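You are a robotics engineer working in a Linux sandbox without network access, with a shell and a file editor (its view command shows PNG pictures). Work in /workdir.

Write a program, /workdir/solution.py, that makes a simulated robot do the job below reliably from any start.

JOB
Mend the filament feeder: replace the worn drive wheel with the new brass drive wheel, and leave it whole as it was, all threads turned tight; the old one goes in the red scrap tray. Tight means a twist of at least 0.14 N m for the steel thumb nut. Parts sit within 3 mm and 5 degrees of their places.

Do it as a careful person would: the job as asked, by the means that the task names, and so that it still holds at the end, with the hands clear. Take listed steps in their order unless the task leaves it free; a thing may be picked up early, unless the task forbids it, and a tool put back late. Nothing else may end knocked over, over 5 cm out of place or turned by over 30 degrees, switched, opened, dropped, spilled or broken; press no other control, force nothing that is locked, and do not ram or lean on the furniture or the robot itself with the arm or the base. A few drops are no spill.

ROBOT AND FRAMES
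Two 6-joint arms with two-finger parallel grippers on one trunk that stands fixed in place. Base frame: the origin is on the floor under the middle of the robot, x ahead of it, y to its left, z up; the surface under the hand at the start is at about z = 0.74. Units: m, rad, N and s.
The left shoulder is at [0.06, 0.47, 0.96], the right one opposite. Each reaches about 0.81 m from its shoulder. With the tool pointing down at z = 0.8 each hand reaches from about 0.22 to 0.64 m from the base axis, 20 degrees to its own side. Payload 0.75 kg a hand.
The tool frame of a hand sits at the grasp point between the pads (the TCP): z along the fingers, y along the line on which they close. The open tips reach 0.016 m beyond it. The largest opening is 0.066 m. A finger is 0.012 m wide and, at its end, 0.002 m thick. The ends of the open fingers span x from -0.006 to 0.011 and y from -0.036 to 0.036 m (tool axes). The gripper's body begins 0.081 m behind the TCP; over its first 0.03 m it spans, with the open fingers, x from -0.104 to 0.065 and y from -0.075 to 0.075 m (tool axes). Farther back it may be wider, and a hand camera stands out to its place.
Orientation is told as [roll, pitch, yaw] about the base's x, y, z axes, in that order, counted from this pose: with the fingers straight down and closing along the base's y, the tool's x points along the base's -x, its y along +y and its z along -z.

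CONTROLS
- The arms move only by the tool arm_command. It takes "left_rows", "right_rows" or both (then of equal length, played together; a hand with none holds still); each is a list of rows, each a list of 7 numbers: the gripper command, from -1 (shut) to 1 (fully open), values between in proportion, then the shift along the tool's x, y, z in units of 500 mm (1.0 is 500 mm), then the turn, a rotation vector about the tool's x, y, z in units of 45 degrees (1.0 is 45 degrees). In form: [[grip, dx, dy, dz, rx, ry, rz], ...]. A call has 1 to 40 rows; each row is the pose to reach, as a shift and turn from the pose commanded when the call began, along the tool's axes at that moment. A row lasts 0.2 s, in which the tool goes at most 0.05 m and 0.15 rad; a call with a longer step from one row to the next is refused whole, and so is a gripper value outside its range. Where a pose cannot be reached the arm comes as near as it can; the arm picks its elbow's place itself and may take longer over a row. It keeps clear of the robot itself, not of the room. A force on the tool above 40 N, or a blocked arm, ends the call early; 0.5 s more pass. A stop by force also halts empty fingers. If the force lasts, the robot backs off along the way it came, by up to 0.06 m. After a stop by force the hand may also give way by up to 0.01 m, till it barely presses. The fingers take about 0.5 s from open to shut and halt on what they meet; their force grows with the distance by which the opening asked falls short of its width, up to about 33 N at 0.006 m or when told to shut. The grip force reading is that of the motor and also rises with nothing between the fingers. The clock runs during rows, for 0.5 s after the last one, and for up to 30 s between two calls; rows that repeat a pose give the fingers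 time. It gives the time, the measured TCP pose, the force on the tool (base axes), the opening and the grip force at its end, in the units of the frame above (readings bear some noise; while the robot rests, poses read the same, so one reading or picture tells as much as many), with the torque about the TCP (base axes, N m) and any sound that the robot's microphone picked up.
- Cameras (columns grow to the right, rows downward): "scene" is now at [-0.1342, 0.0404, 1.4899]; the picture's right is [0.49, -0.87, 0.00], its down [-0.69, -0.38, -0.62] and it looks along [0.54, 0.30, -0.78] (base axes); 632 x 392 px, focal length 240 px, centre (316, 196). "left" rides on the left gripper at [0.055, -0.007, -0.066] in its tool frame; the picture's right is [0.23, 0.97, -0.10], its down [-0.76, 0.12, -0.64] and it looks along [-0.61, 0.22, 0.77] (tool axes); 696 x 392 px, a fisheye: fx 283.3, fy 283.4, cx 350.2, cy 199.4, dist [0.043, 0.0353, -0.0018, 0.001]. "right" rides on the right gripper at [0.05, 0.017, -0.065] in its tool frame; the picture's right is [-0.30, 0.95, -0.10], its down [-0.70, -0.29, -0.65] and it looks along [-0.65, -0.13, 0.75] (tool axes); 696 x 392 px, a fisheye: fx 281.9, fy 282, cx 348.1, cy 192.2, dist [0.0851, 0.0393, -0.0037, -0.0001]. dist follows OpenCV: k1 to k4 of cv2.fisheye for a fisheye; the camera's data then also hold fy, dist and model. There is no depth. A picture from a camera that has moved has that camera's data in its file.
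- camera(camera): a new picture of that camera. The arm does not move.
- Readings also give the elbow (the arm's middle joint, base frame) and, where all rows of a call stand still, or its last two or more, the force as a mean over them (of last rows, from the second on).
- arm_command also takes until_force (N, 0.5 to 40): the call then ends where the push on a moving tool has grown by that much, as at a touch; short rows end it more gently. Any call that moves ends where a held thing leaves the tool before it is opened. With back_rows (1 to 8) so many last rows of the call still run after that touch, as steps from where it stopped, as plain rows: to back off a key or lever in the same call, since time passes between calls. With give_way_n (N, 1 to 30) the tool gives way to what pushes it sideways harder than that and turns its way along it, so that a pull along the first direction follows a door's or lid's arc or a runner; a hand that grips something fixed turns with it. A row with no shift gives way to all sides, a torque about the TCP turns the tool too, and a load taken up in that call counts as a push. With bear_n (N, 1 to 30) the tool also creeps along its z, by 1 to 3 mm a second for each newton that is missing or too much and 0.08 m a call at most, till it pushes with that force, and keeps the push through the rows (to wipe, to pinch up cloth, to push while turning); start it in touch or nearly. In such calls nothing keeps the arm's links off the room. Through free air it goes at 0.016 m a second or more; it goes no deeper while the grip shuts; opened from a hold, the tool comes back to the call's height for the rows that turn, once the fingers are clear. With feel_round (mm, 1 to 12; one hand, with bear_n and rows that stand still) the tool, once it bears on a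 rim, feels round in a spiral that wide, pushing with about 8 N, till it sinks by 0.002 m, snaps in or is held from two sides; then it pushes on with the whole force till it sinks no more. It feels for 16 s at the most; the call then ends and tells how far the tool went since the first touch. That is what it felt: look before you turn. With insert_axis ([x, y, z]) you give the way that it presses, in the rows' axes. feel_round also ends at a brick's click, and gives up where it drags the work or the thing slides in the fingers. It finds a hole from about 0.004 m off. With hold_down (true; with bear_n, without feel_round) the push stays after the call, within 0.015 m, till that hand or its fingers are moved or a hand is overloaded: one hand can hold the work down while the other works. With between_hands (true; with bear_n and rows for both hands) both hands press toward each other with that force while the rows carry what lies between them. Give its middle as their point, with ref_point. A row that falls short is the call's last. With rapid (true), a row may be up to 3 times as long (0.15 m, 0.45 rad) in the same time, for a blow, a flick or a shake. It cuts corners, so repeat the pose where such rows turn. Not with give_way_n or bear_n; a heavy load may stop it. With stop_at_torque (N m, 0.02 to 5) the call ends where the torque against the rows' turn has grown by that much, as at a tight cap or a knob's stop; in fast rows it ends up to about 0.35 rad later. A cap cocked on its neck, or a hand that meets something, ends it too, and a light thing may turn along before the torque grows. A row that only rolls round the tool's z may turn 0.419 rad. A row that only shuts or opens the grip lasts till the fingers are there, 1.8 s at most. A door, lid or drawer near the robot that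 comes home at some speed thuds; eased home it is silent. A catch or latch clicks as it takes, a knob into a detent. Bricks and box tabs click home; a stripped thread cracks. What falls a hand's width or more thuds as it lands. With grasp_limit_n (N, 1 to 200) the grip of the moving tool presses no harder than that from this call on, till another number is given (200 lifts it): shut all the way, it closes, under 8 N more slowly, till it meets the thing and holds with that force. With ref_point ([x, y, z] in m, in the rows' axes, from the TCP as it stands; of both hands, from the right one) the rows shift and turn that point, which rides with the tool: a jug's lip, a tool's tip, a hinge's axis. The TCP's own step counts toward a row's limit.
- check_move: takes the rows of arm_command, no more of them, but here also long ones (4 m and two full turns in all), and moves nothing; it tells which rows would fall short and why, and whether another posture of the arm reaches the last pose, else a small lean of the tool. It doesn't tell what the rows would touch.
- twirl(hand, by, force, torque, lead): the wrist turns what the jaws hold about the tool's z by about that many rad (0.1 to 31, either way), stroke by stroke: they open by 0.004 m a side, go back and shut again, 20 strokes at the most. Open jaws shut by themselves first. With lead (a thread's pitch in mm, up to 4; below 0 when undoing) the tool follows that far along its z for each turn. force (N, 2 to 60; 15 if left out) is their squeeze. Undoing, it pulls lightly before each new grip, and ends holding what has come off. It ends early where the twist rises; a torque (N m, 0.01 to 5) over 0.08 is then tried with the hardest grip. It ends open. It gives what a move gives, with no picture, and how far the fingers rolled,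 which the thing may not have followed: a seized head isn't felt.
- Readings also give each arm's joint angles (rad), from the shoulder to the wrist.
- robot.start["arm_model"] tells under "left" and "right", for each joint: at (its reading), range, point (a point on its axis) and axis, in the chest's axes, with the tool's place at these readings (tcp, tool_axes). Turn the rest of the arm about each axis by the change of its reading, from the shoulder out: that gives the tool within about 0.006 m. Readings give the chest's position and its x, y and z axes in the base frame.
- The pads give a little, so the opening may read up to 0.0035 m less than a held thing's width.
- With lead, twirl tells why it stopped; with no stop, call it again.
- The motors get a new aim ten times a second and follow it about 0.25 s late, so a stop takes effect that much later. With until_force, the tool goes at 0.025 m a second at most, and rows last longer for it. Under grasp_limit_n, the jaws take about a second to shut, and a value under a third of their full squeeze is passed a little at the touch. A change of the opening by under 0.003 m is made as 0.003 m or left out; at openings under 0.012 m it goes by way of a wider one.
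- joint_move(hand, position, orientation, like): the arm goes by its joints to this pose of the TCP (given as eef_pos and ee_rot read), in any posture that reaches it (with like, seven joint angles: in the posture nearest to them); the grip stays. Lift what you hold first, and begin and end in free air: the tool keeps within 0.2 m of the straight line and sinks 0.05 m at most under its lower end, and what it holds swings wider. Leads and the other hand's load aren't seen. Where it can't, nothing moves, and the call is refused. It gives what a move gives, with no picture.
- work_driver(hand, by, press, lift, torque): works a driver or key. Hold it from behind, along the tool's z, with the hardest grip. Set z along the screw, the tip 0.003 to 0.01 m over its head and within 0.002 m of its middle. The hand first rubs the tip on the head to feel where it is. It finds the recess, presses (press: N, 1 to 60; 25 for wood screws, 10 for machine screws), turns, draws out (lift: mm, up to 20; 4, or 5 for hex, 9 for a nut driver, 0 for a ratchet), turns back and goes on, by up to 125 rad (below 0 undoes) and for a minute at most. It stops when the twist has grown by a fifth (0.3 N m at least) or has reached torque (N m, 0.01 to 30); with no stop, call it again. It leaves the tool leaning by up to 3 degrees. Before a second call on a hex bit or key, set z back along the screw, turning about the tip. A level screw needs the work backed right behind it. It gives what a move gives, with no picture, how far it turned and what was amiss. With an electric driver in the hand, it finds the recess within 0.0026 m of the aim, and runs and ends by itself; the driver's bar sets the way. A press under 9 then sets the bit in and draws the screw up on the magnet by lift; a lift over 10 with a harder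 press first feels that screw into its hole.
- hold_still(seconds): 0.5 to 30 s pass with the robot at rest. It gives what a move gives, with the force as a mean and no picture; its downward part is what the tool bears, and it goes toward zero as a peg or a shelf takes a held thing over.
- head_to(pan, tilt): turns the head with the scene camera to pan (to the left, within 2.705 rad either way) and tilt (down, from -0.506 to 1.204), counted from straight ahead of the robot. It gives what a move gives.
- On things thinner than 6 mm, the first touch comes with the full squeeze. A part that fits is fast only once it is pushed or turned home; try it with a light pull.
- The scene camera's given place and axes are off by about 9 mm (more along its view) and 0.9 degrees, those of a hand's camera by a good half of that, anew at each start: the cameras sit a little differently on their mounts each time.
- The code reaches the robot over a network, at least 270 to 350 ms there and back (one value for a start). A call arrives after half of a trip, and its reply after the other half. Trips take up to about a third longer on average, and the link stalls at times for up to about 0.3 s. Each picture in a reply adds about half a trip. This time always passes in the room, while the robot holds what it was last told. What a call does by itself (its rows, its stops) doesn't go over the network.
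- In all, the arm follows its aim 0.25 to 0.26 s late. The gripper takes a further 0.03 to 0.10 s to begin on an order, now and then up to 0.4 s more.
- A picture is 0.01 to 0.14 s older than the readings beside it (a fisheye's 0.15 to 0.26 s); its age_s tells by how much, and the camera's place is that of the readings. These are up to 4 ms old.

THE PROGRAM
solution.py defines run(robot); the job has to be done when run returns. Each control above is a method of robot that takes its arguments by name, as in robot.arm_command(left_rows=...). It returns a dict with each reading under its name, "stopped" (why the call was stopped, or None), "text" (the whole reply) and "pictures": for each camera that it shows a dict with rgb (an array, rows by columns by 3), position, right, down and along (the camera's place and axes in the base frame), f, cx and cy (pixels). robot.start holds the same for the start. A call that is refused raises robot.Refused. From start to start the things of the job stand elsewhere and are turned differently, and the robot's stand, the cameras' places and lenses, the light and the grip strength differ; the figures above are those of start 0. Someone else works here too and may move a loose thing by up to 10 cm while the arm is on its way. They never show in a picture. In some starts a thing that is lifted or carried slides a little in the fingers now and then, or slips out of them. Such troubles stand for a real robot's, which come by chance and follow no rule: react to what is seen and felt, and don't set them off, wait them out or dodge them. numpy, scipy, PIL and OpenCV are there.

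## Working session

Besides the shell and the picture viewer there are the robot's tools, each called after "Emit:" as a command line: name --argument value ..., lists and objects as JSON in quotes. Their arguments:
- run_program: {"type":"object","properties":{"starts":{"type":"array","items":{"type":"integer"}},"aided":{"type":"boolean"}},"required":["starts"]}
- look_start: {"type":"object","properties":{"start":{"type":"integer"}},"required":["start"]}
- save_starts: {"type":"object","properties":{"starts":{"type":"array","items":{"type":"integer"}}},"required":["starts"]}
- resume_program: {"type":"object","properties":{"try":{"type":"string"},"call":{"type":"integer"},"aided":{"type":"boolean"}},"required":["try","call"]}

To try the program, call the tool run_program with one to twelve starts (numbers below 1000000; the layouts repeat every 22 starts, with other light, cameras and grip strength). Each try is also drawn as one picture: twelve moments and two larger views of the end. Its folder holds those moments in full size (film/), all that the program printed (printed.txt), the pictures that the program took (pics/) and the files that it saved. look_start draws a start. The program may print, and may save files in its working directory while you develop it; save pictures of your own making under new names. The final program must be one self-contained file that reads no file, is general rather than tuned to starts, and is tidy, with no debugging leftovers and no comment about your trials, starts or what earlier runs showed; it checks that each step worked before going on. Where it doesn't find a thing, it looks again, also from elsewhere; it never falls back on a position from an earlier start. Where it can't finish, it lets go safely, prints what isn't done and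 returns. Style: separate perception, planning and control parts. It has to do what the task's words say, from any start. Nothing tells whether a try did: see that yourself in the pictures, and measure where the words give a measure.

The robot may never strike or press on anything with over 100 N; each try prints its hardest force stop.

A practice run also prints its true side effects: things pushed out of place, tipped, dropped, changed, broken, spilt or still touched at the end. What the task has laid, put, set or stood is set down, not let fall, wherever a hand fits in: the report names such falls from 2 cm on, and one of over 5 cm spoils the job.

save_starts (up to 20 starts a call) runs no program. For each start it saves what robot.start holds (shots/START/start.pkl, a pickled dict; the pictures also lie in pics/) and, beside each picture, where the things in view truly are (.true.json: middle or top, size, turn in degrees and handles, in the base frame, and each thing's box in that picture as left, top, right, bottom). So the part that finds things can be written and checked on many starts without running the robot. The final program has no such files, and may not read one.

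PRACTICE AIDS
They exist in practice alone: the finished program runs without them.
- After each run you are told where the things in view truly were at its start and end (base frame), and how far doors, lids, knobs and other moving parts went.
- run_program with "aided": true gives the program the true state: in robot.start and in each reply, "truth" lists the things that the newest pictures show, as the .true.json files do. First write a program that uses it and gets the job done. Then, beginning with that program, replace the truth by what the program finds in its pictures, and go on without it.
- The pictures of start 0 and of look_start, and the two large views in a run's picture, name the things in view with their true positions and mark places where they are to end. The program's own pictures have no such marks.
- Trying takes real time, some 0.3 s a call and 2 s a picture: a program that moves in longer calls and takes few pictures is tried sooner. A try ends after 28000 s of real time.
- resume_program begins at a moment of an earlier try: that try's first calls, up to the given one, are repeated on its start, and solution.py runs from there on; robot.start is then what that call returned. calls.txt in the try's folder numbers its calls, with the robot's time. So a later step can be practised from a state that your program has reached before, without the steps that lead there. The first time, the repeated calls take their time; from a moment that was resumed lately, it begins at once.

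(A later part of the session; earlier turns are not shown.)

Emit:
resume_program --try "011_start0" --call 425 --aided true

```text
start 0: the program ran to its end; ended at 953 s after 93 calls; force stops 0; side effects: none; picture: runs/013_start0/film.png
truly, at the start (base frame, m): brass drive wheel middle [0.405, 0.305, 0.751], turned -143.0 degrees; white gear middle [0.479, 0.228, 0.824], turned -83.0 degrees; feeder cover middle [0.479, 0.228, 0.837], turned -83.0 degrees; steel thumb nut middle [0.474, 0.275, 0.848], turned 58.0 degrees; steel thumb nut middle [0.485, 0.18, 0.849], turned 144.0 degrees; red hand wheel middle [0.479, 0.228, 0.849], turned -83.0 degrees; worn drive wheel middle [0.479, 0.228, 0.805], turned -83.0 degrees; scrap top [0.434, 0.068, 0.744], turned -68.0 degrees; red scrap tray middle [0.434, 0.068, 0.752], turned -68.0 degrees; leaflet middle [0.658, 0.133, 0.871], turned -88.0 degrees
truly, at the end (base frame, m): brass drive wheel middle [0.48, 0.228, 0.805], turned -144.0 degrees; white gear middle [0.48, 0.227, 0.824], turned -89.0 degrees; feeder cover middle [0.48, 0.227, 0.837], turned -83.0 degrees; steel thumb nut middle [0.403, 0.369, 0.747], turned 41.0 degrees; steel thumb nut middle [0.419, 0.42, 0.747], turned 134.0 degrees; red hand wheel middle [0.479, 0.228, 0.849], turned -81.0 degrees; worn drive wheel middle [0.436, 0.069, 0.755], turned -82.0 degrees; scrap top [0.434, 0.068, 0.744], turned -68.0 degrees; leaflet middle [0.658, 0.133, 0.871], turned -88.0 degrees; red scrap tray middle [0.434, 0.068, 0.752], turned -68.0 degrees
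```

```bash
cd /workdir; cat $(ls -d runs/013*)/log.txt | cut -c1-200 | sed 's/ gf [0-9.]*//; s/roll [-0-9.]* //; s/  */ /g; s/ sag.*//'
```

```text
go True 2.9 [-1.1 -0.4 0.9] [-1. -1. 5.]
 white gear [-128. 61. 8.] yaw -83.0 tilt 0
go True 2.5 [ 0.4 -0.6 -0.3] [-2. -2. 2.]
grip t 814.3 tip [-128.1 62.4 1.6] z [0. 0.3] gap 33.7 F [ 4. -1. 1.2] T -0.07 []
 white gear [-127. 62. 156.] yaw -83.0 tilt 0
go True 3.9 [ 0.5 -0.1 -0.3] [-2. -1. 3.]
 white gear [ 1. 1. 122.] yaw -98.0 tilt 0
to108 t 827.5 tip [ -0.5 0.3 112. ] z [ 0.1 -0.1] gap 32.8 F [-3. 0.7 9.4] T -0.04 []
to100 t 830.0 tip [-0.6 -0.3 99.2] z [-0. -0.2] gap 32.8 F [ 0.6 -0.5 1.3] T 0.02 []
to92 t 832.0 tip [-0.6 -0.7 90.5] z [-0.3 -0.2] gap 32.8 F [ 1. -0.8 1.8] T 0.0 []
to84 t 834.6 tip [-0.3 -0.4 82.7] z [-0.3 -0.3] gap 32.8 F [-0.8 0.8 2.1] T -0.02 []
to79 t 836.1 tip [-0.4 -0.7 78. ] z [-0.3 -0.3] gap 32.8 F [-0.7 0.1 1.1] T -0.01 []
to74 t 837.5 tip [-0.3 -0.3 77.8] z [-0.2 -0.2] gap 32.8 F [-3.5 2.3 10.6] T -0.01 []
 white gear [ 1. 1. 84.] yaw -98.0 tilt 0
to84 t 841.8 tip [-0.5 -0.2 83.3] z [-0.2 -0.1] gap 32.8 F [-0.4 -0.3 2.3] T -0.07 []
to79 t 843.2 tip [-0.4 -0.4 78.5] z [-0.1 0. ] gap 32.8 F [-0.6 0. 2.2] T -0.04 []
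to74 t 844.9 tip [-0.5 -0.4 78. ] z [-0.1 0. ] gap 32.8 F [-0.1 1.2 11.8] T 0.04 []
 white gear [ 1. 1. 84.] yaw -95.0 tilt 0
to84 t 849.1 tip [-0.3 -0.6 83.2] z [-0. 0.] gap 32.8 F [0.4 0.2 1.6] T 0.0 []
to79 t 850.5 tip [-0.4 -0.5 79.7] z [-0.1 -0.1] gap 32.8 F [-2.9 2.9 1.3] T 0.02 []
to74 t 852.1 tip [-0.3 -0.4 77.9] z [-0.1 -0. ] gap 32.8 F [-0.9 1.6 8.7] T -0.01 []
 white gear [ 1. 1. 84.] yaw -92.0 tilt 0
to84 t 856.4 tip [-0.5 -0.5 83.9] z [-0.2 -0.1] gap 32.8 F [ 1. -0.6 2.1] T -0.07 []
to79 t 858.0 tip [-0.4 -0.4 78.2] z [-0.1 -0. ] gap 32.8 F [-0.7 -0.7 1.3] T -0.01 []
to74 t 859.5 tip [-0.3 -0.2 77.8] z [0. 0.1] gap 32.8 F [-1.5 0.8 12.3] T 0.0 []
 white gear [ 1. 1. 84.] yaw -89.0 tilt 0
 white gear [ 1. 1. 84.] yaw -89.0 tilt 0
 white gear [ 1. 1. 84.] yaw -89.0 tilt 0
go True 2.8 [ 0.2 0.8 -0.7] [-1. 0. -1.]
 feeder cover [-290. 15. 4.] yaw -83.0 tilt 0
go True 2.7 [-0.4 0.1 -0.3] [-1. 2. 1.]
grip t 876.8 tip [-289.6 14.8 1.8] z [-0.1 -0. ] gap 49.0 F [-0.9 0.9 -0.2] T 0.03 []
 feeder cover [-289. 15. 153.] yaw -83.0 tilt 0
go True 3.8 [ 0.2 -0.5 0.6] [ 3. -6. -4.]
 feeder cover [ -0. -0. 117.] yaw -83.0 tilt 1
to110 t 889.9 tip [ -0.3 -0.1 109. ] z [-0.1 -0.4] gap 49.0 F [ 1. -1. 2.] T 0.04 []
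 feeder cover [ -0. 1. 111.] yaw -83.0 tilt 1
to106 t 891.1 tip [ -0.5 -0.5 104. ] z [-0.1 -0.1] gap 49.0 F [-0.2 0.8 -0.4] T -0.04 []
 feeder cover [ -0. -0. 105.] yaw -83.0 tilt 0
to102 t 892.3 tip [-0.2 -0.7 99.3] z [-0.1 -0.1] gap 49.0 F [0. 0.6 0.8] T 0.02 []
 feeder cover [ -0. -0. 100.] yaw -83.0 tilt 0
to98 t 893.4 tip [-0.1 -0.7 97.5] z [-0.1 -0.2] gap 49.0 F [0.9 0.3 1.1] T 0.05 []
 feeder cover [-0. -0. 99.] yaw -83.0 tilt 1
to94 t 894.8 tip [ 0.7 0.4 95.2] z [-0. 0.] gap 49.0 F [-0.5 -0.5 4.4] T -0.02 []
 feeder cover [ 1. 1. 97.] yaw -83.0 tilt 0
to90 t 896.5 tip [ 0.6 0.5 95.2] z [-0. 0.] gap 49.0 F [-1. 0.7 13.5] T 0.02 []
 feeder cover [ 1. 1. 97.] yaw -83.0 tilt 0
 feeder cover [ 1. 1. 97.] yaw -83.0 tilt 0
 feeder cover [ 1. 1. 97.] yaw -83.0 tilt 0
go True 2.9 [ 0.7 -0.3 -0. ] [ 2. -1. -1.]
 red hand wheel [-148. 1. 7.] yaw -83.0 tilt 0
go True 2.5 [ 0.1 0.6 -0.8] [0. 4. 2.]
grip t 913.0 tip [-147.7 0.6 2.8] z [-0. 0.1] gap 26.4 F [-1.9 0.8 -0.2] T 0.02 []
 red hand wheel [-148. 0. 154.] yaw -82.0 tilt 0
go True 3.8 [ 0.1 -0.5 0.6] [-4. -5. -1.]
 red hand wheel [ -0. 1. 119.] yaw -82.0 tilt 1
to110 t 925.7 tip [ -0.3 0.3 113.1] z [-0.1 -0. ] gap 26.4 F [-1.7 0.7 8.3] T -0.02 []
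 red hand wheel [ -0. 1. 117.] yaw -82.0 tilt 0
to108 t 927.3 tip [ -0.3 0.4 112.9] z [-0.1 -0. ] gap 26.4 F [-1.4 0. 12.7] T 0.04 []
 red hand wheel [ -0. 1. 117.] yaw -82.0 tilt 0
to106 t 929.2 tip [ -0.1 -0.3 106.4] z [-0.2 -0.1] gap 26.4 F [-0.3 -0.1 2.6] T -0.03 []
 red hand wheel [ -0. 1. 110.] yaw -82.0 tilt 1
to104 t 930.5 tip [ 0.2 -0.2 105.9] z [0. 0.] gap 26.4 F [0.3 0.3 9.6] T -0.03 []
 red hand wheel [ 1. 1. 110.] yaw -82.0 tilt 0
to102 t 932.0 tip [ 0.3 -0.3 105.9] z [0. 0.] gap 26.4 F [-3.8 2.1 8. ] T 0.01 []
 red hand wheel [ 1. 1. 110.] yaw -82.0 tilt 0
to100 t 933.6 tip [ 0.3 -0.3 105.9] z [0. 0.] gap 26.4 F [-3.8 2. 10.3] T 0.02 []
 red hand wheel [ 1. 1. 110.] yaw -82.0 tilt 0
to98 t 935.6 tip [ 0.5 -0.1 105.8] z [0.1 0.1] gap 26.4 F [-5.1 2.4 12.5] T 0.06 []
 red hand wheel [ 1. 1. 110.] yaw -82.0 tilt 0
to96 t 937.9 tip [ 0.5 -0. 105.8] z [0.1 0.1] gap 26.4 F [-4.5 1.9 14.9] T 0.04 []
 red hand wheel [ 1. 1. 110.] yaw -82.0 tilt 0
to94 t 940.3 tip [ 0.5 -0. 105.8] z [0.1 0.1] gap 26.4 F [-6.2 3.4 17.4] T 0.04 []
 red hand wheel [ 1. 1. 110.] yaw -82.0 tilt 0
to92 t 943.2 tip [ 0.3 0. 105.7] z [ 0.2 -0. ] gap 26.4 F [-6.9 4.1 20.7] T 0.06 []
 red hand wheel [ 1. 1. 110.] yaw -82.0 tilt 0
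to90 t 946.2 tip [ -0.2 -0.3 104.7] z [0. 0.3] gap 26.4 F [-7.1 3.8 23.9] T -0.12 ['heard: snap']
 red hand wheel [ -0. -0. 109.] yaw -82.0 tilt 0
 red hand wheel [ -0. -0. 109.] yaw -82.0 tilt 0
 red hand wheel [ -0. -0. 109.] yaw -81.0 tilt 0
```

Emit:
save_starts --starts '[110,111,112,113,114,115,116,117,118,119,120,121,122,123,124,125,126,127,128,129]'

```text
shots/110: start.pkl, pics/000_scene.true.json, pics/000_right.true.json, pics/000_left.true.json
shots/111: start.pkl, pics/000_scene.true.json, pics/000_right.true.json, pics/000_left.true.json
shots/112: start.pkl, pics/000_scene.true.json, pics/000_right.true.json, pics/000_left.true.json
shots/113: start.pkl, pics/000_scene.true.json, pics/000_right.true.json, pics/000_left.true.json
shots/114: start.pkl, pics/000_scene.true.json, pics/000_right.true.json, pics/000_left.true.json
shots/115: start.pkl, pics/000_scene.true.json, pics/000_right.true.json, pics/000_left.true.json
shots/116: start.pkl, pics/000_scene.true.json, pics/000_right.true.json, pics/000_left.true.json
shots/117: start.pkl, pics/000_scene.true.json, pics/000_right.true.json, pics/000_left.true.json
shots/118: start.pkl, pics/000_scene.true.json, pics/000_right.true.json, pics/000_left.true.json
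shots/119: start.pkl, pics/000_scene.true.json, pics/000_right.true.json, pics/000_left.true.json
shots/120: start.pkl, pics/000_scene.true.json, pics/000_right.true.json, pics/000_left.true.json
shots/121: start.pkl, pics/000_scene.true.json, pics/000_right.true.json, pics/000_left.true.json
shots/122: start.pkl, pics/000_scene.true.json, pics/000_right.true.json, pics/000_left.true.json
shots/123: start.pkl, pics/000_scene.true.json, pics/000_right.true.json, pics/000_left.true.json
shots/124: start.pkl, pics/000_scene.true.json, pics/000_right.true.json, pics/000_left.true.json
shots/125: start.pkl, pics/000_scene.true.json, pics/000_right.true.json, pics/000_left.true.json
shots/126: start.pkl, pics/000_scene.true.json, pics/000_right.true.json, pics/000_left.true.json
shots/127: start.pkl, pics/000_scene.true.json, pics/000_right.true.json, pics/000_left.true.json
shots/128: start.pkl, pics/000_scene.true.json, pics/000_right.true.json, pics/000_left.true.json
shots/129: start.pkl, pics/000_scene.true.json, pics/000_right.true.json, pics/000_left.true.json
```

Emit:
save_starts --starts '[220,221,222,223,224,225,226,227,228,229,230,231,232,233,234,235,236,237,238,239]'

```text
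shots/220: start.pkl, pics/000_scene.true.json, pics/000_right.true.json, pics/000_left.true.json
shots/221: start.pkl, pics/000_scene.true.json, pics/000_right.true.json, pics/000_left.true.json
shots/222: start.pkl, pics/000_scene.true.json, pics/000_right.true.json, pics/000_left.true.json
shots/223: start.pkl, pics/000_scene.true.json, pics/000_right.true.json, pics/000_left.true.json
shots/224: start.pkl, pics/000_scene.true.json, pics/000_right.true.json, pics/000_left.true.json
shots/225: start.pkl, pics/000_scene.true.json, pics/000_right.true.json, pics/000_left.true.json
shots/226: start.pkl, pics/000_scene.true.json, pics/000_right.true.json, pics/000_left.true.json
shots/227: start.pkl, pics/000_scene.true.json, pics/000_right.true.json, pics/000_left.true.json
shots/228: start.pkl, pics/000_scene.true.json, pics/000_right.true.json, pics/000_left.true.json
shots/229: start.pkl, pics/000_scene.true.json, pics/000_right.true.json, pics/000_left.true.json
shots/230: start.pkl, pics/000_scene.true.json, pics/000_right.true.json, pics/000_left.true.json
shots/231: start.pkl, pics/000_scene.true.json, pics/000_right.true.json, pics/000_left.true.json
shots/232: start.pkl, pics/000_scene.true.json, pics/000_right.true.json, pics/000_left.true.json
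shots/233: start.pkl, pics/000_scene.true.json, pics/000_right.true.json, pics/000_left.true.json
shots/234: start.pkl, pics/000_scene.true.json, pics/000_right.true.json, pics/000_left.true.json
shots/235: start.pkl, pics/000_scene.true.json, pics/000_right.true.json, pics/000_left.true.json
shots/236: start.pkl, pics/000_scene.true.json, pics/000_right.true.json, pics/000_left.true.json
shots/237: start.pkl, pics/000_scene.true.json, pics/000_right.true.json, pics/000_left.true.json
shots/238: start.pkl, pics/000_scene.true.json, pics/000_right.true.json, pics/000_left.true.json
shots/239: start.pkl, pics/000_scene.true.json, pics/000_right.true.json, pics/000_left.true.json
```

View /workdir/runs/013_start0/film.png

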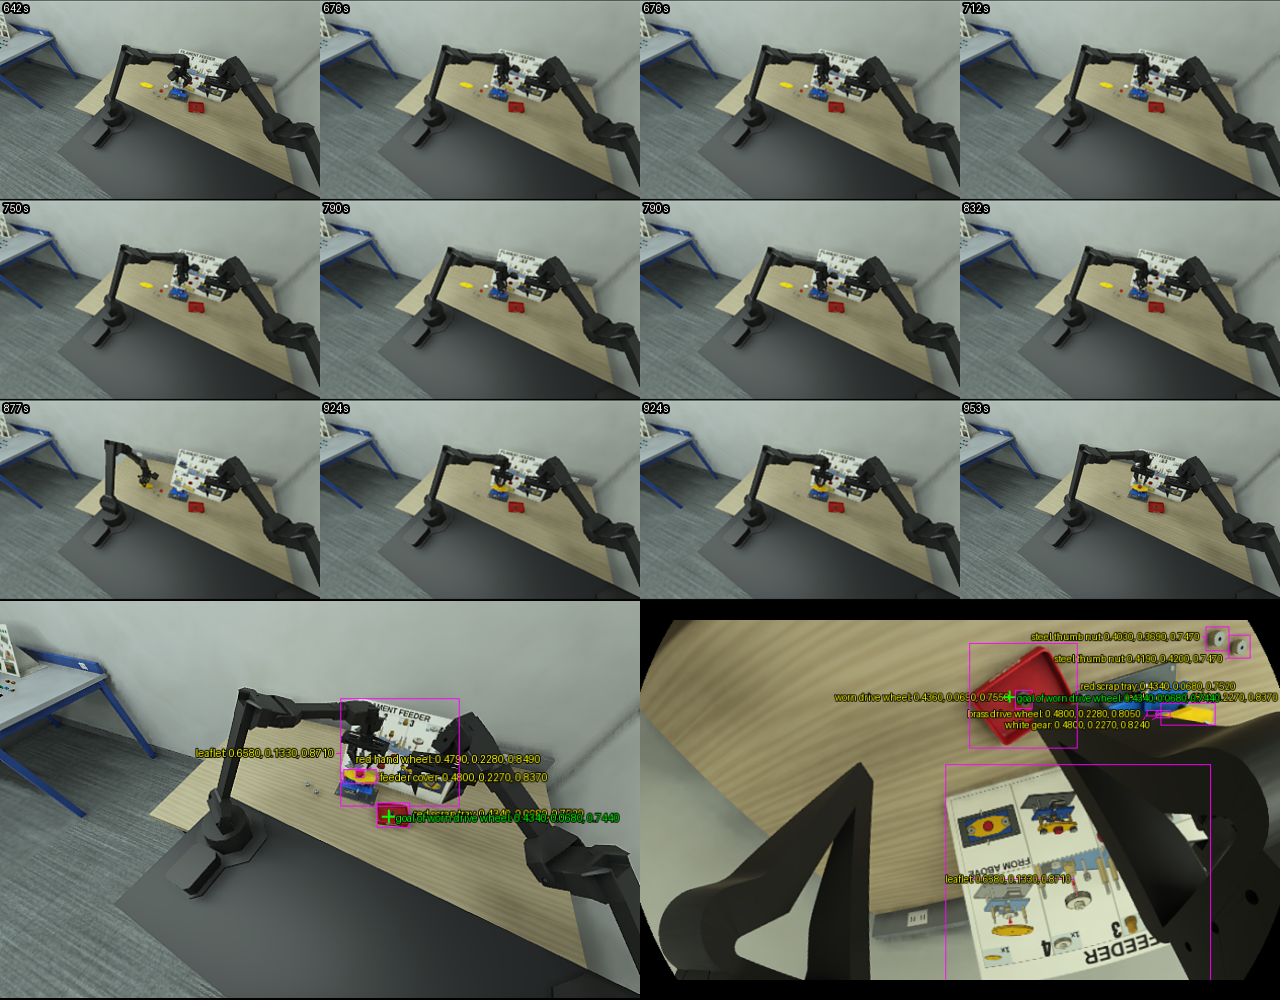

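```bash
cd /workdir; ls; ls src dev; cat mk.sh; wc -l src/* dev/*.py; nproc; free -g
```

```text
dev
mk.sh
pics
runs
shots
solution.py
src
start0
tab.py
dev:
ba1.py
ba2.py
balib.py
base.py
cam0.py
crop.py
e1.py
e10.py
e11.py
e2.py
e3.py
e4.py
e5.py
e6.py
e7.py
e8.py
e9.py
err1.py
fitfinger.py
grid.py
lib.py
mont.py
ops.py
plot.py
pm.py
util.py

src:
10_geometry.py
20_vision.py
50_arm.py
#!/bin/bash
# usage: mk.sh dev/eN.py
cd /workdir; cat src/[1-5]*.py dev/lib.py "$@" > solution.py
  129 src/10_geometry.py
  217 src/20_vision.py
  210 src/50_arm.py
   22 dev/ba1.py
    6 dev/ba2.py
   26 dev/balib.py
   47 dev/base.py
   10 dev/cam0.py
    9 dev/crop.py
   28 dev/e1.py
   11 dev/e10.py
   18 dev/e11.py
   17 dev/e2.py
   11 dev/e3.py
   22 dev/e4.py
   24 dev/e5.py
   16 dev/e6.py
   31 dev/e7.py
   13 dev/e8.py
   15 dev/e9.py
   21 dev/err1.py
   47 dev/fitfinger.py
   13 dev/grid.py
   33 dev/lib.py
   15 dev/mont.py
   58 dev/ops.py
   13 dev/plot.py
   28 dev/pm.py
   32 dev/util.py
 1142 total
2
               total        used        free      shared  buff/cache   available
Mem:               3           0           3           0           0           3
Swap:              0           0           0
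```

```bash
cd /workdir; cat src/10_geometry.py src/20_vision.py
```

```text
import time

import cv2
import numpy as np
from scipy.spatial.transform import Rotation

UP = np.array([0.0, 0.0, 1.0])


# ======================================================================================
# Geometry. Lengths are millimetres, angles radians, poses 4 x 4 matrices.
# ======================================================================================

def unit(v):
    v = np.asarray(v, float)
    return v / np.maximum(np.linalg.norm(v, axis=-1, keepdims=True), 1e-12)


def rotation(vector):
    return cv2.Rodrigues(np.array(vector, float))[0]


def rotation_vector(matrix):
    return Rotation.from_matrix(matrix).as_rotvec()


def pose_of(position=(0, 0, 0), axes=None):
    pose = np.eye(4)
    pose[:3, 3] = position
    if axes is not None:
        pose[:3, :3] = axes
    return pose


def inverse(pose):
    return pose_of(-pose[:3, :3].T @ pose[:3, 3], pose[:3, :3].T)


def transform(pose, points):
    return np.asarray(points, float) @ pose[:3, :3].T + pose[:3, 3]


def shifted(pose, shift):
    return pose_of(pose[:3, 3] + shift, pose[:3, :3])


def raised(pose, height):
    return shifted(pose, height * UP)


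def turned(pose, vector, pivot):
    """The pose after a rotation about a point."""
    turn = rotation(vector)
    return pose_of(turn @ (pose[:3, 3] - pivot) + pivot, turn @ pose[:3, :3])


def angle_between(a, b):
    return float(np.arccos(np.clip(unit(a) @ unit(b), -1, 1)))


def turn_between(a, b):
    """Rotation vector of the shortest turn from direction a to direction b."""
    return unit(np.cross(a, b)) * angle_between(a, b)


def wrapped(angle, period=2 * np.pi):
    return (angle + period / 2) % period - period / 2


def heading_of(vector):
    return float(np.arctan2(vector[1], vector[0]))


def direction(heading):
    return np.array([np.cos(heading), np.sin(heading), 0.0])


class Solid:
    """A convex solid between two rings of corners, each counter-clockwise seen from +z."""

    def __init__(self, low, high, material, traced=True):
        n = len(low)
        self.material, self.traced = material, traced
        self.corners = np.vstack([low, high]).astype(float)
        low, high = self.corners[:n], self.corners[n:]
        i = np.arange(n)
        j = (i + 1) % n
        sides = unit(np.cross(high[j] - low[i], high[i] - low[j]))
        caps = unit([-np.cross(low, low[j]).sum(0), np.cross(high, high[j]).sum(0)])
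        self.normals = np.vstack([sides, caps])
        self.offsets = (self.normals @ self.corners.T).max(1)
        self.edges = np.vstack([np.c_[i, j], np.c_[i + n, j + n], np.c_[j, j + n]])
        self.faces = np.vstack([np.c_[i, np.full(n, n)], np.c_[i, np.full(n, n + 1)], np.c_[i, j]])
        self.middle = self.corners.mean(0)
        self.radius = np.linalg.norm(self.corners - self.middle, axis=1).max()

    def silhouette(self, eye):
        facing = self.normals @ eye > self.offsets
        return self.edges[facing[self.faces[:, 0]] != facing[self.faces[:, 1]]]

    def ranges(self, eye, rays):
        """How far each unit ray from the eye runs before it meets the solid (inf for a miss)."""
        out = np.full(len(rays), np.inf)
        to_middle = self.middle - eye
        near = to_middle @ to_middle - (rays @ to_middle) ** 2 < self.radius ** 2
        if near.any():
            slope = rays[near] @ self.normals.T
            reach = (self.offsets - self.normals @ eye) / np.where(np.abs(slope) < 1e-9, 1e-9, slope)
            enter = np.where(slope < 0, reach, -np.inf).max(1)
            leave = np.where(slope >= 0, reach, np.inf).min(1)
            out[near] = np.where((enter < leave) & (leave > 0), enter, np.inf)
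        return out


def prism(polygon, bottom, top, material, traced=True):
    polygon = np.asarray(polygon, float)
    ones = np.ones((len(polygon), 1))
    return Solid(np.hstack([polygon, bottom * ones]), np.hstack([polygon, top * ones]), material, traced)


def box(x, y, z, material, traced=True):
    return prism([(x[0], y[0]), (x[1], y[0]), (x[1], y[1]), (x[0], y[1])], z[0], z[1], material, traced)


def cylinder(radius, z, material, at=(0, 0), traced=True):
    sides = 16 if radius < 5 else 32
    angles = np.arange(sides) * 2 * np.pi / sides
    radius = radius / np.cos(np.pi / sides) ** (2 / 3)
    return prism(radius * np.c_[np.cos(angles), np.sin(angles)] + at, z[0], z[1], material, traced)


# ======================================================================================
# Perception: fitting solid models to the edges of a picture.
# ======================================================================================

class Picture:
    """One picture with its lens."""

    def __init__(self, shot):
        self.rgb = cv2.GaussianBlur(np.asarray(shot["rgb"], np.float32), (0, 0), 0.6)
        self.focal = np.array([shot["f"], shot.get("fy", shot["f"])])
        self.centre = np.array([shot["cx"], shot["cy"]])
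        self.bend = np.array(shot["dist"], float) if shot.get("model") == "fisheye" else None
        axes = Rotation.from_matrix(np.array([shot["right"], shot["down"], shot["along"]]).T).as_matrix()
        self.told_pose = pose_of(1000 * np.array(shot["position"], float), axes)
        self.size = np.array(self.rgb.shape[1::-1])

    def _bent(self, angle):
        if self.bend is None:
            return np.tan(np.minimum(angle, 1.5))
        k, a2 = self.bend, np.minimum(angle, 1.5) ** 2
        return angle * (1 + a2 * (k[0] + a2 * (k[1] + a2 * (k[2] + a2 * k[3]))))

    def project(self, points):
        side = np.hypot(points[..., 0], points[..., 1]) + 1e-9
        scale = self._bent(np.arctan2(side, points[..., 2])) / side
        return points[..., :2] * scale[..., None] * self.focal + self.centre

    def rays(self, pixels):
        flat = (np.asarray(pixels, float) - self.centre) / self.focal
        radius = np.linalg.norm(flat, axis=-1, keepdims=True) + 1e-9
        table = np.linspace(0, 1.45, 600)
        angle = np.interp(radius, self._bent(table), table)
        return np.concatenate([flat / radius * np.sin(angle), np.cos(angle)], -1)

    def shows(self, pixels, margin=4):
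        inside = ((pixels >= margin) & (pixels <= self.size - 1 - margin)).all(-1)
        return inside & (self.rays(pixels)[..., 2] > 0.45)

    def colours(self, pixels):
        pixels = np.asarray(pixels, np.float32)
        grid = pixels.reshape(len(pixels), -1, 2)
        out = cv2.remap(self.rgb, grid, None, cv2.INTER_CUBIC, borderMode=cv2.BORDER_REPLICATE)
        return np.maximum(out, 0).reshape(pixels.shape[:-1] + (3,))


def tints(rgb):
    """Measures that are high on each of the materials that colour or darkness tells apart."""
    r, g, b = np.moveaxis(np.log(rgb + 12.0), -1, 0)
    warm = (r + g) / 2 - b
    return {"blue": b - r, "red": r - g, "yellow": warm, "brass": warm, "dark": -(r + g + b) / 3,
            "finger": -np.maximum(np.maximum(r, g), b)}


class Body:
    """Solids with their pose in the camera's frame."""

    def __init__(self, solids, pose):
        self.solids, self.pose = solids, pose


def first_hits(bodies, rays):
    """Range and material of what each ray from the camera meets first."""
    ranges = np.full(len(rays), np.inf)
    materials = np.full(len(rays), "", dtype="U8")
    for body in bodies:
        eye, local = inverse(body.pose)[:3, 3], rays @ body.pose[:3, :3]
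        for solid in body.solids:
            reach = solid.ranges(eye, local)
            nearer = reach < ranges - 1e-3
            ranges[nearer], materials[nearer] = reach[nearer], solid.material
    return ranges, materials


class Outline:
    """Points on the visible outline of a body, and the edges that the picture has across it."""

    STEP = 0.5

    def __init__(self, picture, body, others=(), spacing=4.0):
        self.picture = picture
        eye = inverse(body.pose)[:3, 3]
        starts, ends, middles, self.source = [], [], [], []
        for index, solid in enumerate(body.solids):
            if solid.traced:
                edges = solid.silhouette(eye)
                starts.append(solid.corners[edges[:, 0]])
                ends.append(solid.corners[edges[:, 1]])
                middles.append(np.tile(solid.middle, (len(edges), 1)))
                self.source.append(np.c_[np.full(len(edges), index), edges])
        starts, ends, middles = np.vstack(starts), np.vstack(ends), np.vstack(middles)

        def pixels_of(points):
            return picture.project(transform(body.pose, points))

        lengths = np.minimum(np.linalg.norm(pixels_of(ends) - pixels_of(starts), axis=1), 600)
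        total = np.r_[0, np.cumsum(lengths)]
        marks = np.arange(spacing / 2, total[-1], spacing)
        edge = np.searchsorted(total, marks) - 1
        share = ((marks - total[edge]) / lengths[edge])[:, None]
        points = starts[edge] + share * (ends - starts)[edge]
        pixels = pixels_of(points)
        along = unit(pixels_of(points + 0.05 * unit(ends - starts)[edge]) - pixels)
        normals = np.c_[along[:, 1], -along[:, 0]]
        inward = pixels_of(points + 0.05 * unit(middles[edge] - points)) - pixels
        normals *= -np.sign((normals * inward).sum(1))[:, None]

        bodies = [body, *others]
        seen = transform(body.pose, points)
        depth = np.linalg.norm(seen, axis=1)
        own = np.array([solid.material for solid in body.solids], dtype="U8")[np.vstack(self.source)[edge, 0]]
        hits = [first_hits(bodies, picture.rays(pixels + k * normals)) for k in (-2.0, 0.3, 3.0)]
        keep = picture.shows(pixels) & (seen[:, 2] > 0) & (hits[1][0] > depth - 1.0) & (hits[2][0] > depth - 4.0)
        keep &= (hits[0][1] == own) & (hits[1][1] != own) & (hits[2][1] == hits[1][1])
        self.source = np.c_[np.vstack(self.source)[edge], share][keep]
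        self.points, self.pixels, self.normals = points[keep], pixels[keep], normals[keep]
        self.inner, self.outer = own[keep], hits[2][1][keep]

    def __len__(self):
        return len(self.points)

    def search(self, reach):
        """Rates every place within reach (pixels) across the outline as the edge looked for."""
        side = int(round(2.0 / self.STEP))
        count = int(np.ceil(reach / self.STEP)) + side
        across = np.arange(-count, count + 1) * self.STEP
        along = np.c_[-self.normals[:, 1], self.normals[:, 0]]
        line = self.pixels[:, None] + across[:, None] * self.normals[:, None]
        rgb = np.mean([self.picture.colours(line + k * along[:, None]) for k in (-1.0, 0.0, 1.0)], 0)
        slope = np.linalg.norm(rgb[:, 2:] - rgb[:, :-2], axis=2)[:, side - 1:1 - side]
        before, after = tints(rgb[:, :-2 * side]), tints(rgb[:, 2 * side:])
        known, change = np.zeros(len(self), bool), np.zeros_like(slope)
        for name in before:
            for materials, sign in ((self.inner, 1), (self.outer, -1)):
                rows = (materials == name) & ~known
                change[rows] = sign * (before[name] - after[name])[rows]
                known |= rows
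        level = rgb[:, side:-side].mean(2) + 30
        rating = np.clip((slope / level - 0.04) / 0.12, 0, 1)
        rating *= np.where(known[:, None], np.clip((change - 0.08) / 0.25, 0, 1), 0.5)
        left, mid, right = slope[:, :-2], slope[:, 1:-1], slope[:, 2:]
        peak = (mid > left) & (mid >= right)
        fine = np.where(peak, (left - right) / (2 * np.minimum(left + right - 2 * mid, -1e-6)), 0)
        self.offsets = across[side + 1:-side - 1] + fine * self.STEP
        self.ratings = np.where(peak, rating[:, 1:-1], 0)
        return self

    def best_shift(self, reach, spread=None):
        """The shift of the whole outline, within reach, that lays most of it on rated edges."""
        smooth = cv2.GaussianBlur(self.ratings.astype(np.float32), (13, 1), 2.5)
        steps = np.arange(-reach, reach + 0.1, 1.0)
        shifts = np.array([(x, y) for x in steps for y in steps if np.hypot(x, y) <= reach])
        columns = np.round(shifts @ self.normals.T / self.STEP).astype(int) + smooth.shape[1] // 2
        votes = smooth[np.arange(len(self)), np.clip(columns, 0, smooth.shape[1] - 1)].sum(1)
        return shifts[np.argmax(votes * (1 - 0.2 * (shifts ** 2).sum(1) / reach ** 2))]

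    def matches(self, expected, spread):
        """For each point, the edge near where it is expected, and a weight for it."""
        weights = self.ratings * np.exp(-0.5 * ((self.offsets - expected[:, None]) / spread) ** 2)
        rows, best = np.arange(len(self)), weights.argmax(1)
        return self.offsets[rows, best], weights[rows, best]


class Fit:
    """A fitted pose, with the share of the outline found and the covariance of the pose."""

    def __init__(self, pose, support=0.0, count=0, covariance=None):
        self.pose, self.support, self.count = pose, support, count
        self.covariance = np.eye(6) * 1e4 if covariance is None else covariance


def belief(shift, turn, axes=None):
    """Information matrix for standard deviations of shift and turn along the given axes."""
    axes = np.eye(3) if axes is None else axes
    matrix = np.zeros((6, 6))
    matrix[:3, :3] = axes @ np.diag(np.broadcast_to(shift, 3) ** -2.0) @ axes.T
    matrix[3:, 3:] = axes @ np.diag(np.broadcast_to(turn, 3) ** -2.0) @ axes.T
    return matrix


def fit_pose(picture, body, others, prior, reach, pivot=(0, 0, 0), spacing=4.0):
    """Moves a body so that its outline lies on the picture's edges.

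    The body's pose is the first guess, right to within reach (pixels); prior is the information
    that the guess carries about the pivot (a point of the body) and the axes.
    """
    guess = body.pose
    body = Body(body.solids, guess)
    anchor = transform(guess, pivot)
    stages = [(reach, [4.0, 3.0, 2.5]), (6, [2.5, 2.0, 1.5]), (4, [1.5, 1.0, 0.8, 0.8])]
    for stage, (span, spreads) in enumerate(stages):
        outline = Outline(picture, body, others, spacing)
        if len(outline) < 8:
            return Fit(guess)
        outline.search(span + (6 if stage == 0 else 0))
        expected = np.zeros(len(outline))
        if stage == 0 and reach > 3:
            expected = outline.normals @ outline.best_shift(reach)
        for spread in spreads:
            for _ in range(2):
                found, weights = outline.matches(expected, spread)
                seen, centre = transform(body.pose, outline.points), transform(body.pose, pivot)
                pixels = picture.project(seen)
                slope = np.stack([((picture.project(seen + 0.01 * e) - pixels) * outline.normals).sum(1) / 0.01
                                  for e in np.eye(3)], 1)
                rows = np.hstack([slope, np.cross(seen - centre, slope)])
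                error = found - ((pixels - outline.pixels) * outline.normals).sum(1)
                weights = weights * spacing / (4.0 * max(spread, 1.0) ** 2)
                drift = np.r_[centre - anchor, rotation_vector(body.pose[:3, :3] @ guess[:3, :3].T)]
                information = rows.T @ (rows * weights[:, None]) + prior
                step = np.linalg.solve(information, rows.T @ (weights * error) - prior @ drift)
                body.pose = shifted(turned(body.pose, step[3:], centre), step[:3])
                expected = found - error + rows @ step
    found, weights = outline.matches(expected, 1.5)
    hit = (np.abs(found - expected) < 1.2) & (weights > 0.1)
    return Fit(body.pose, float(hit.mean()), int(hit.sum()), np.linalg.inv(information))
```

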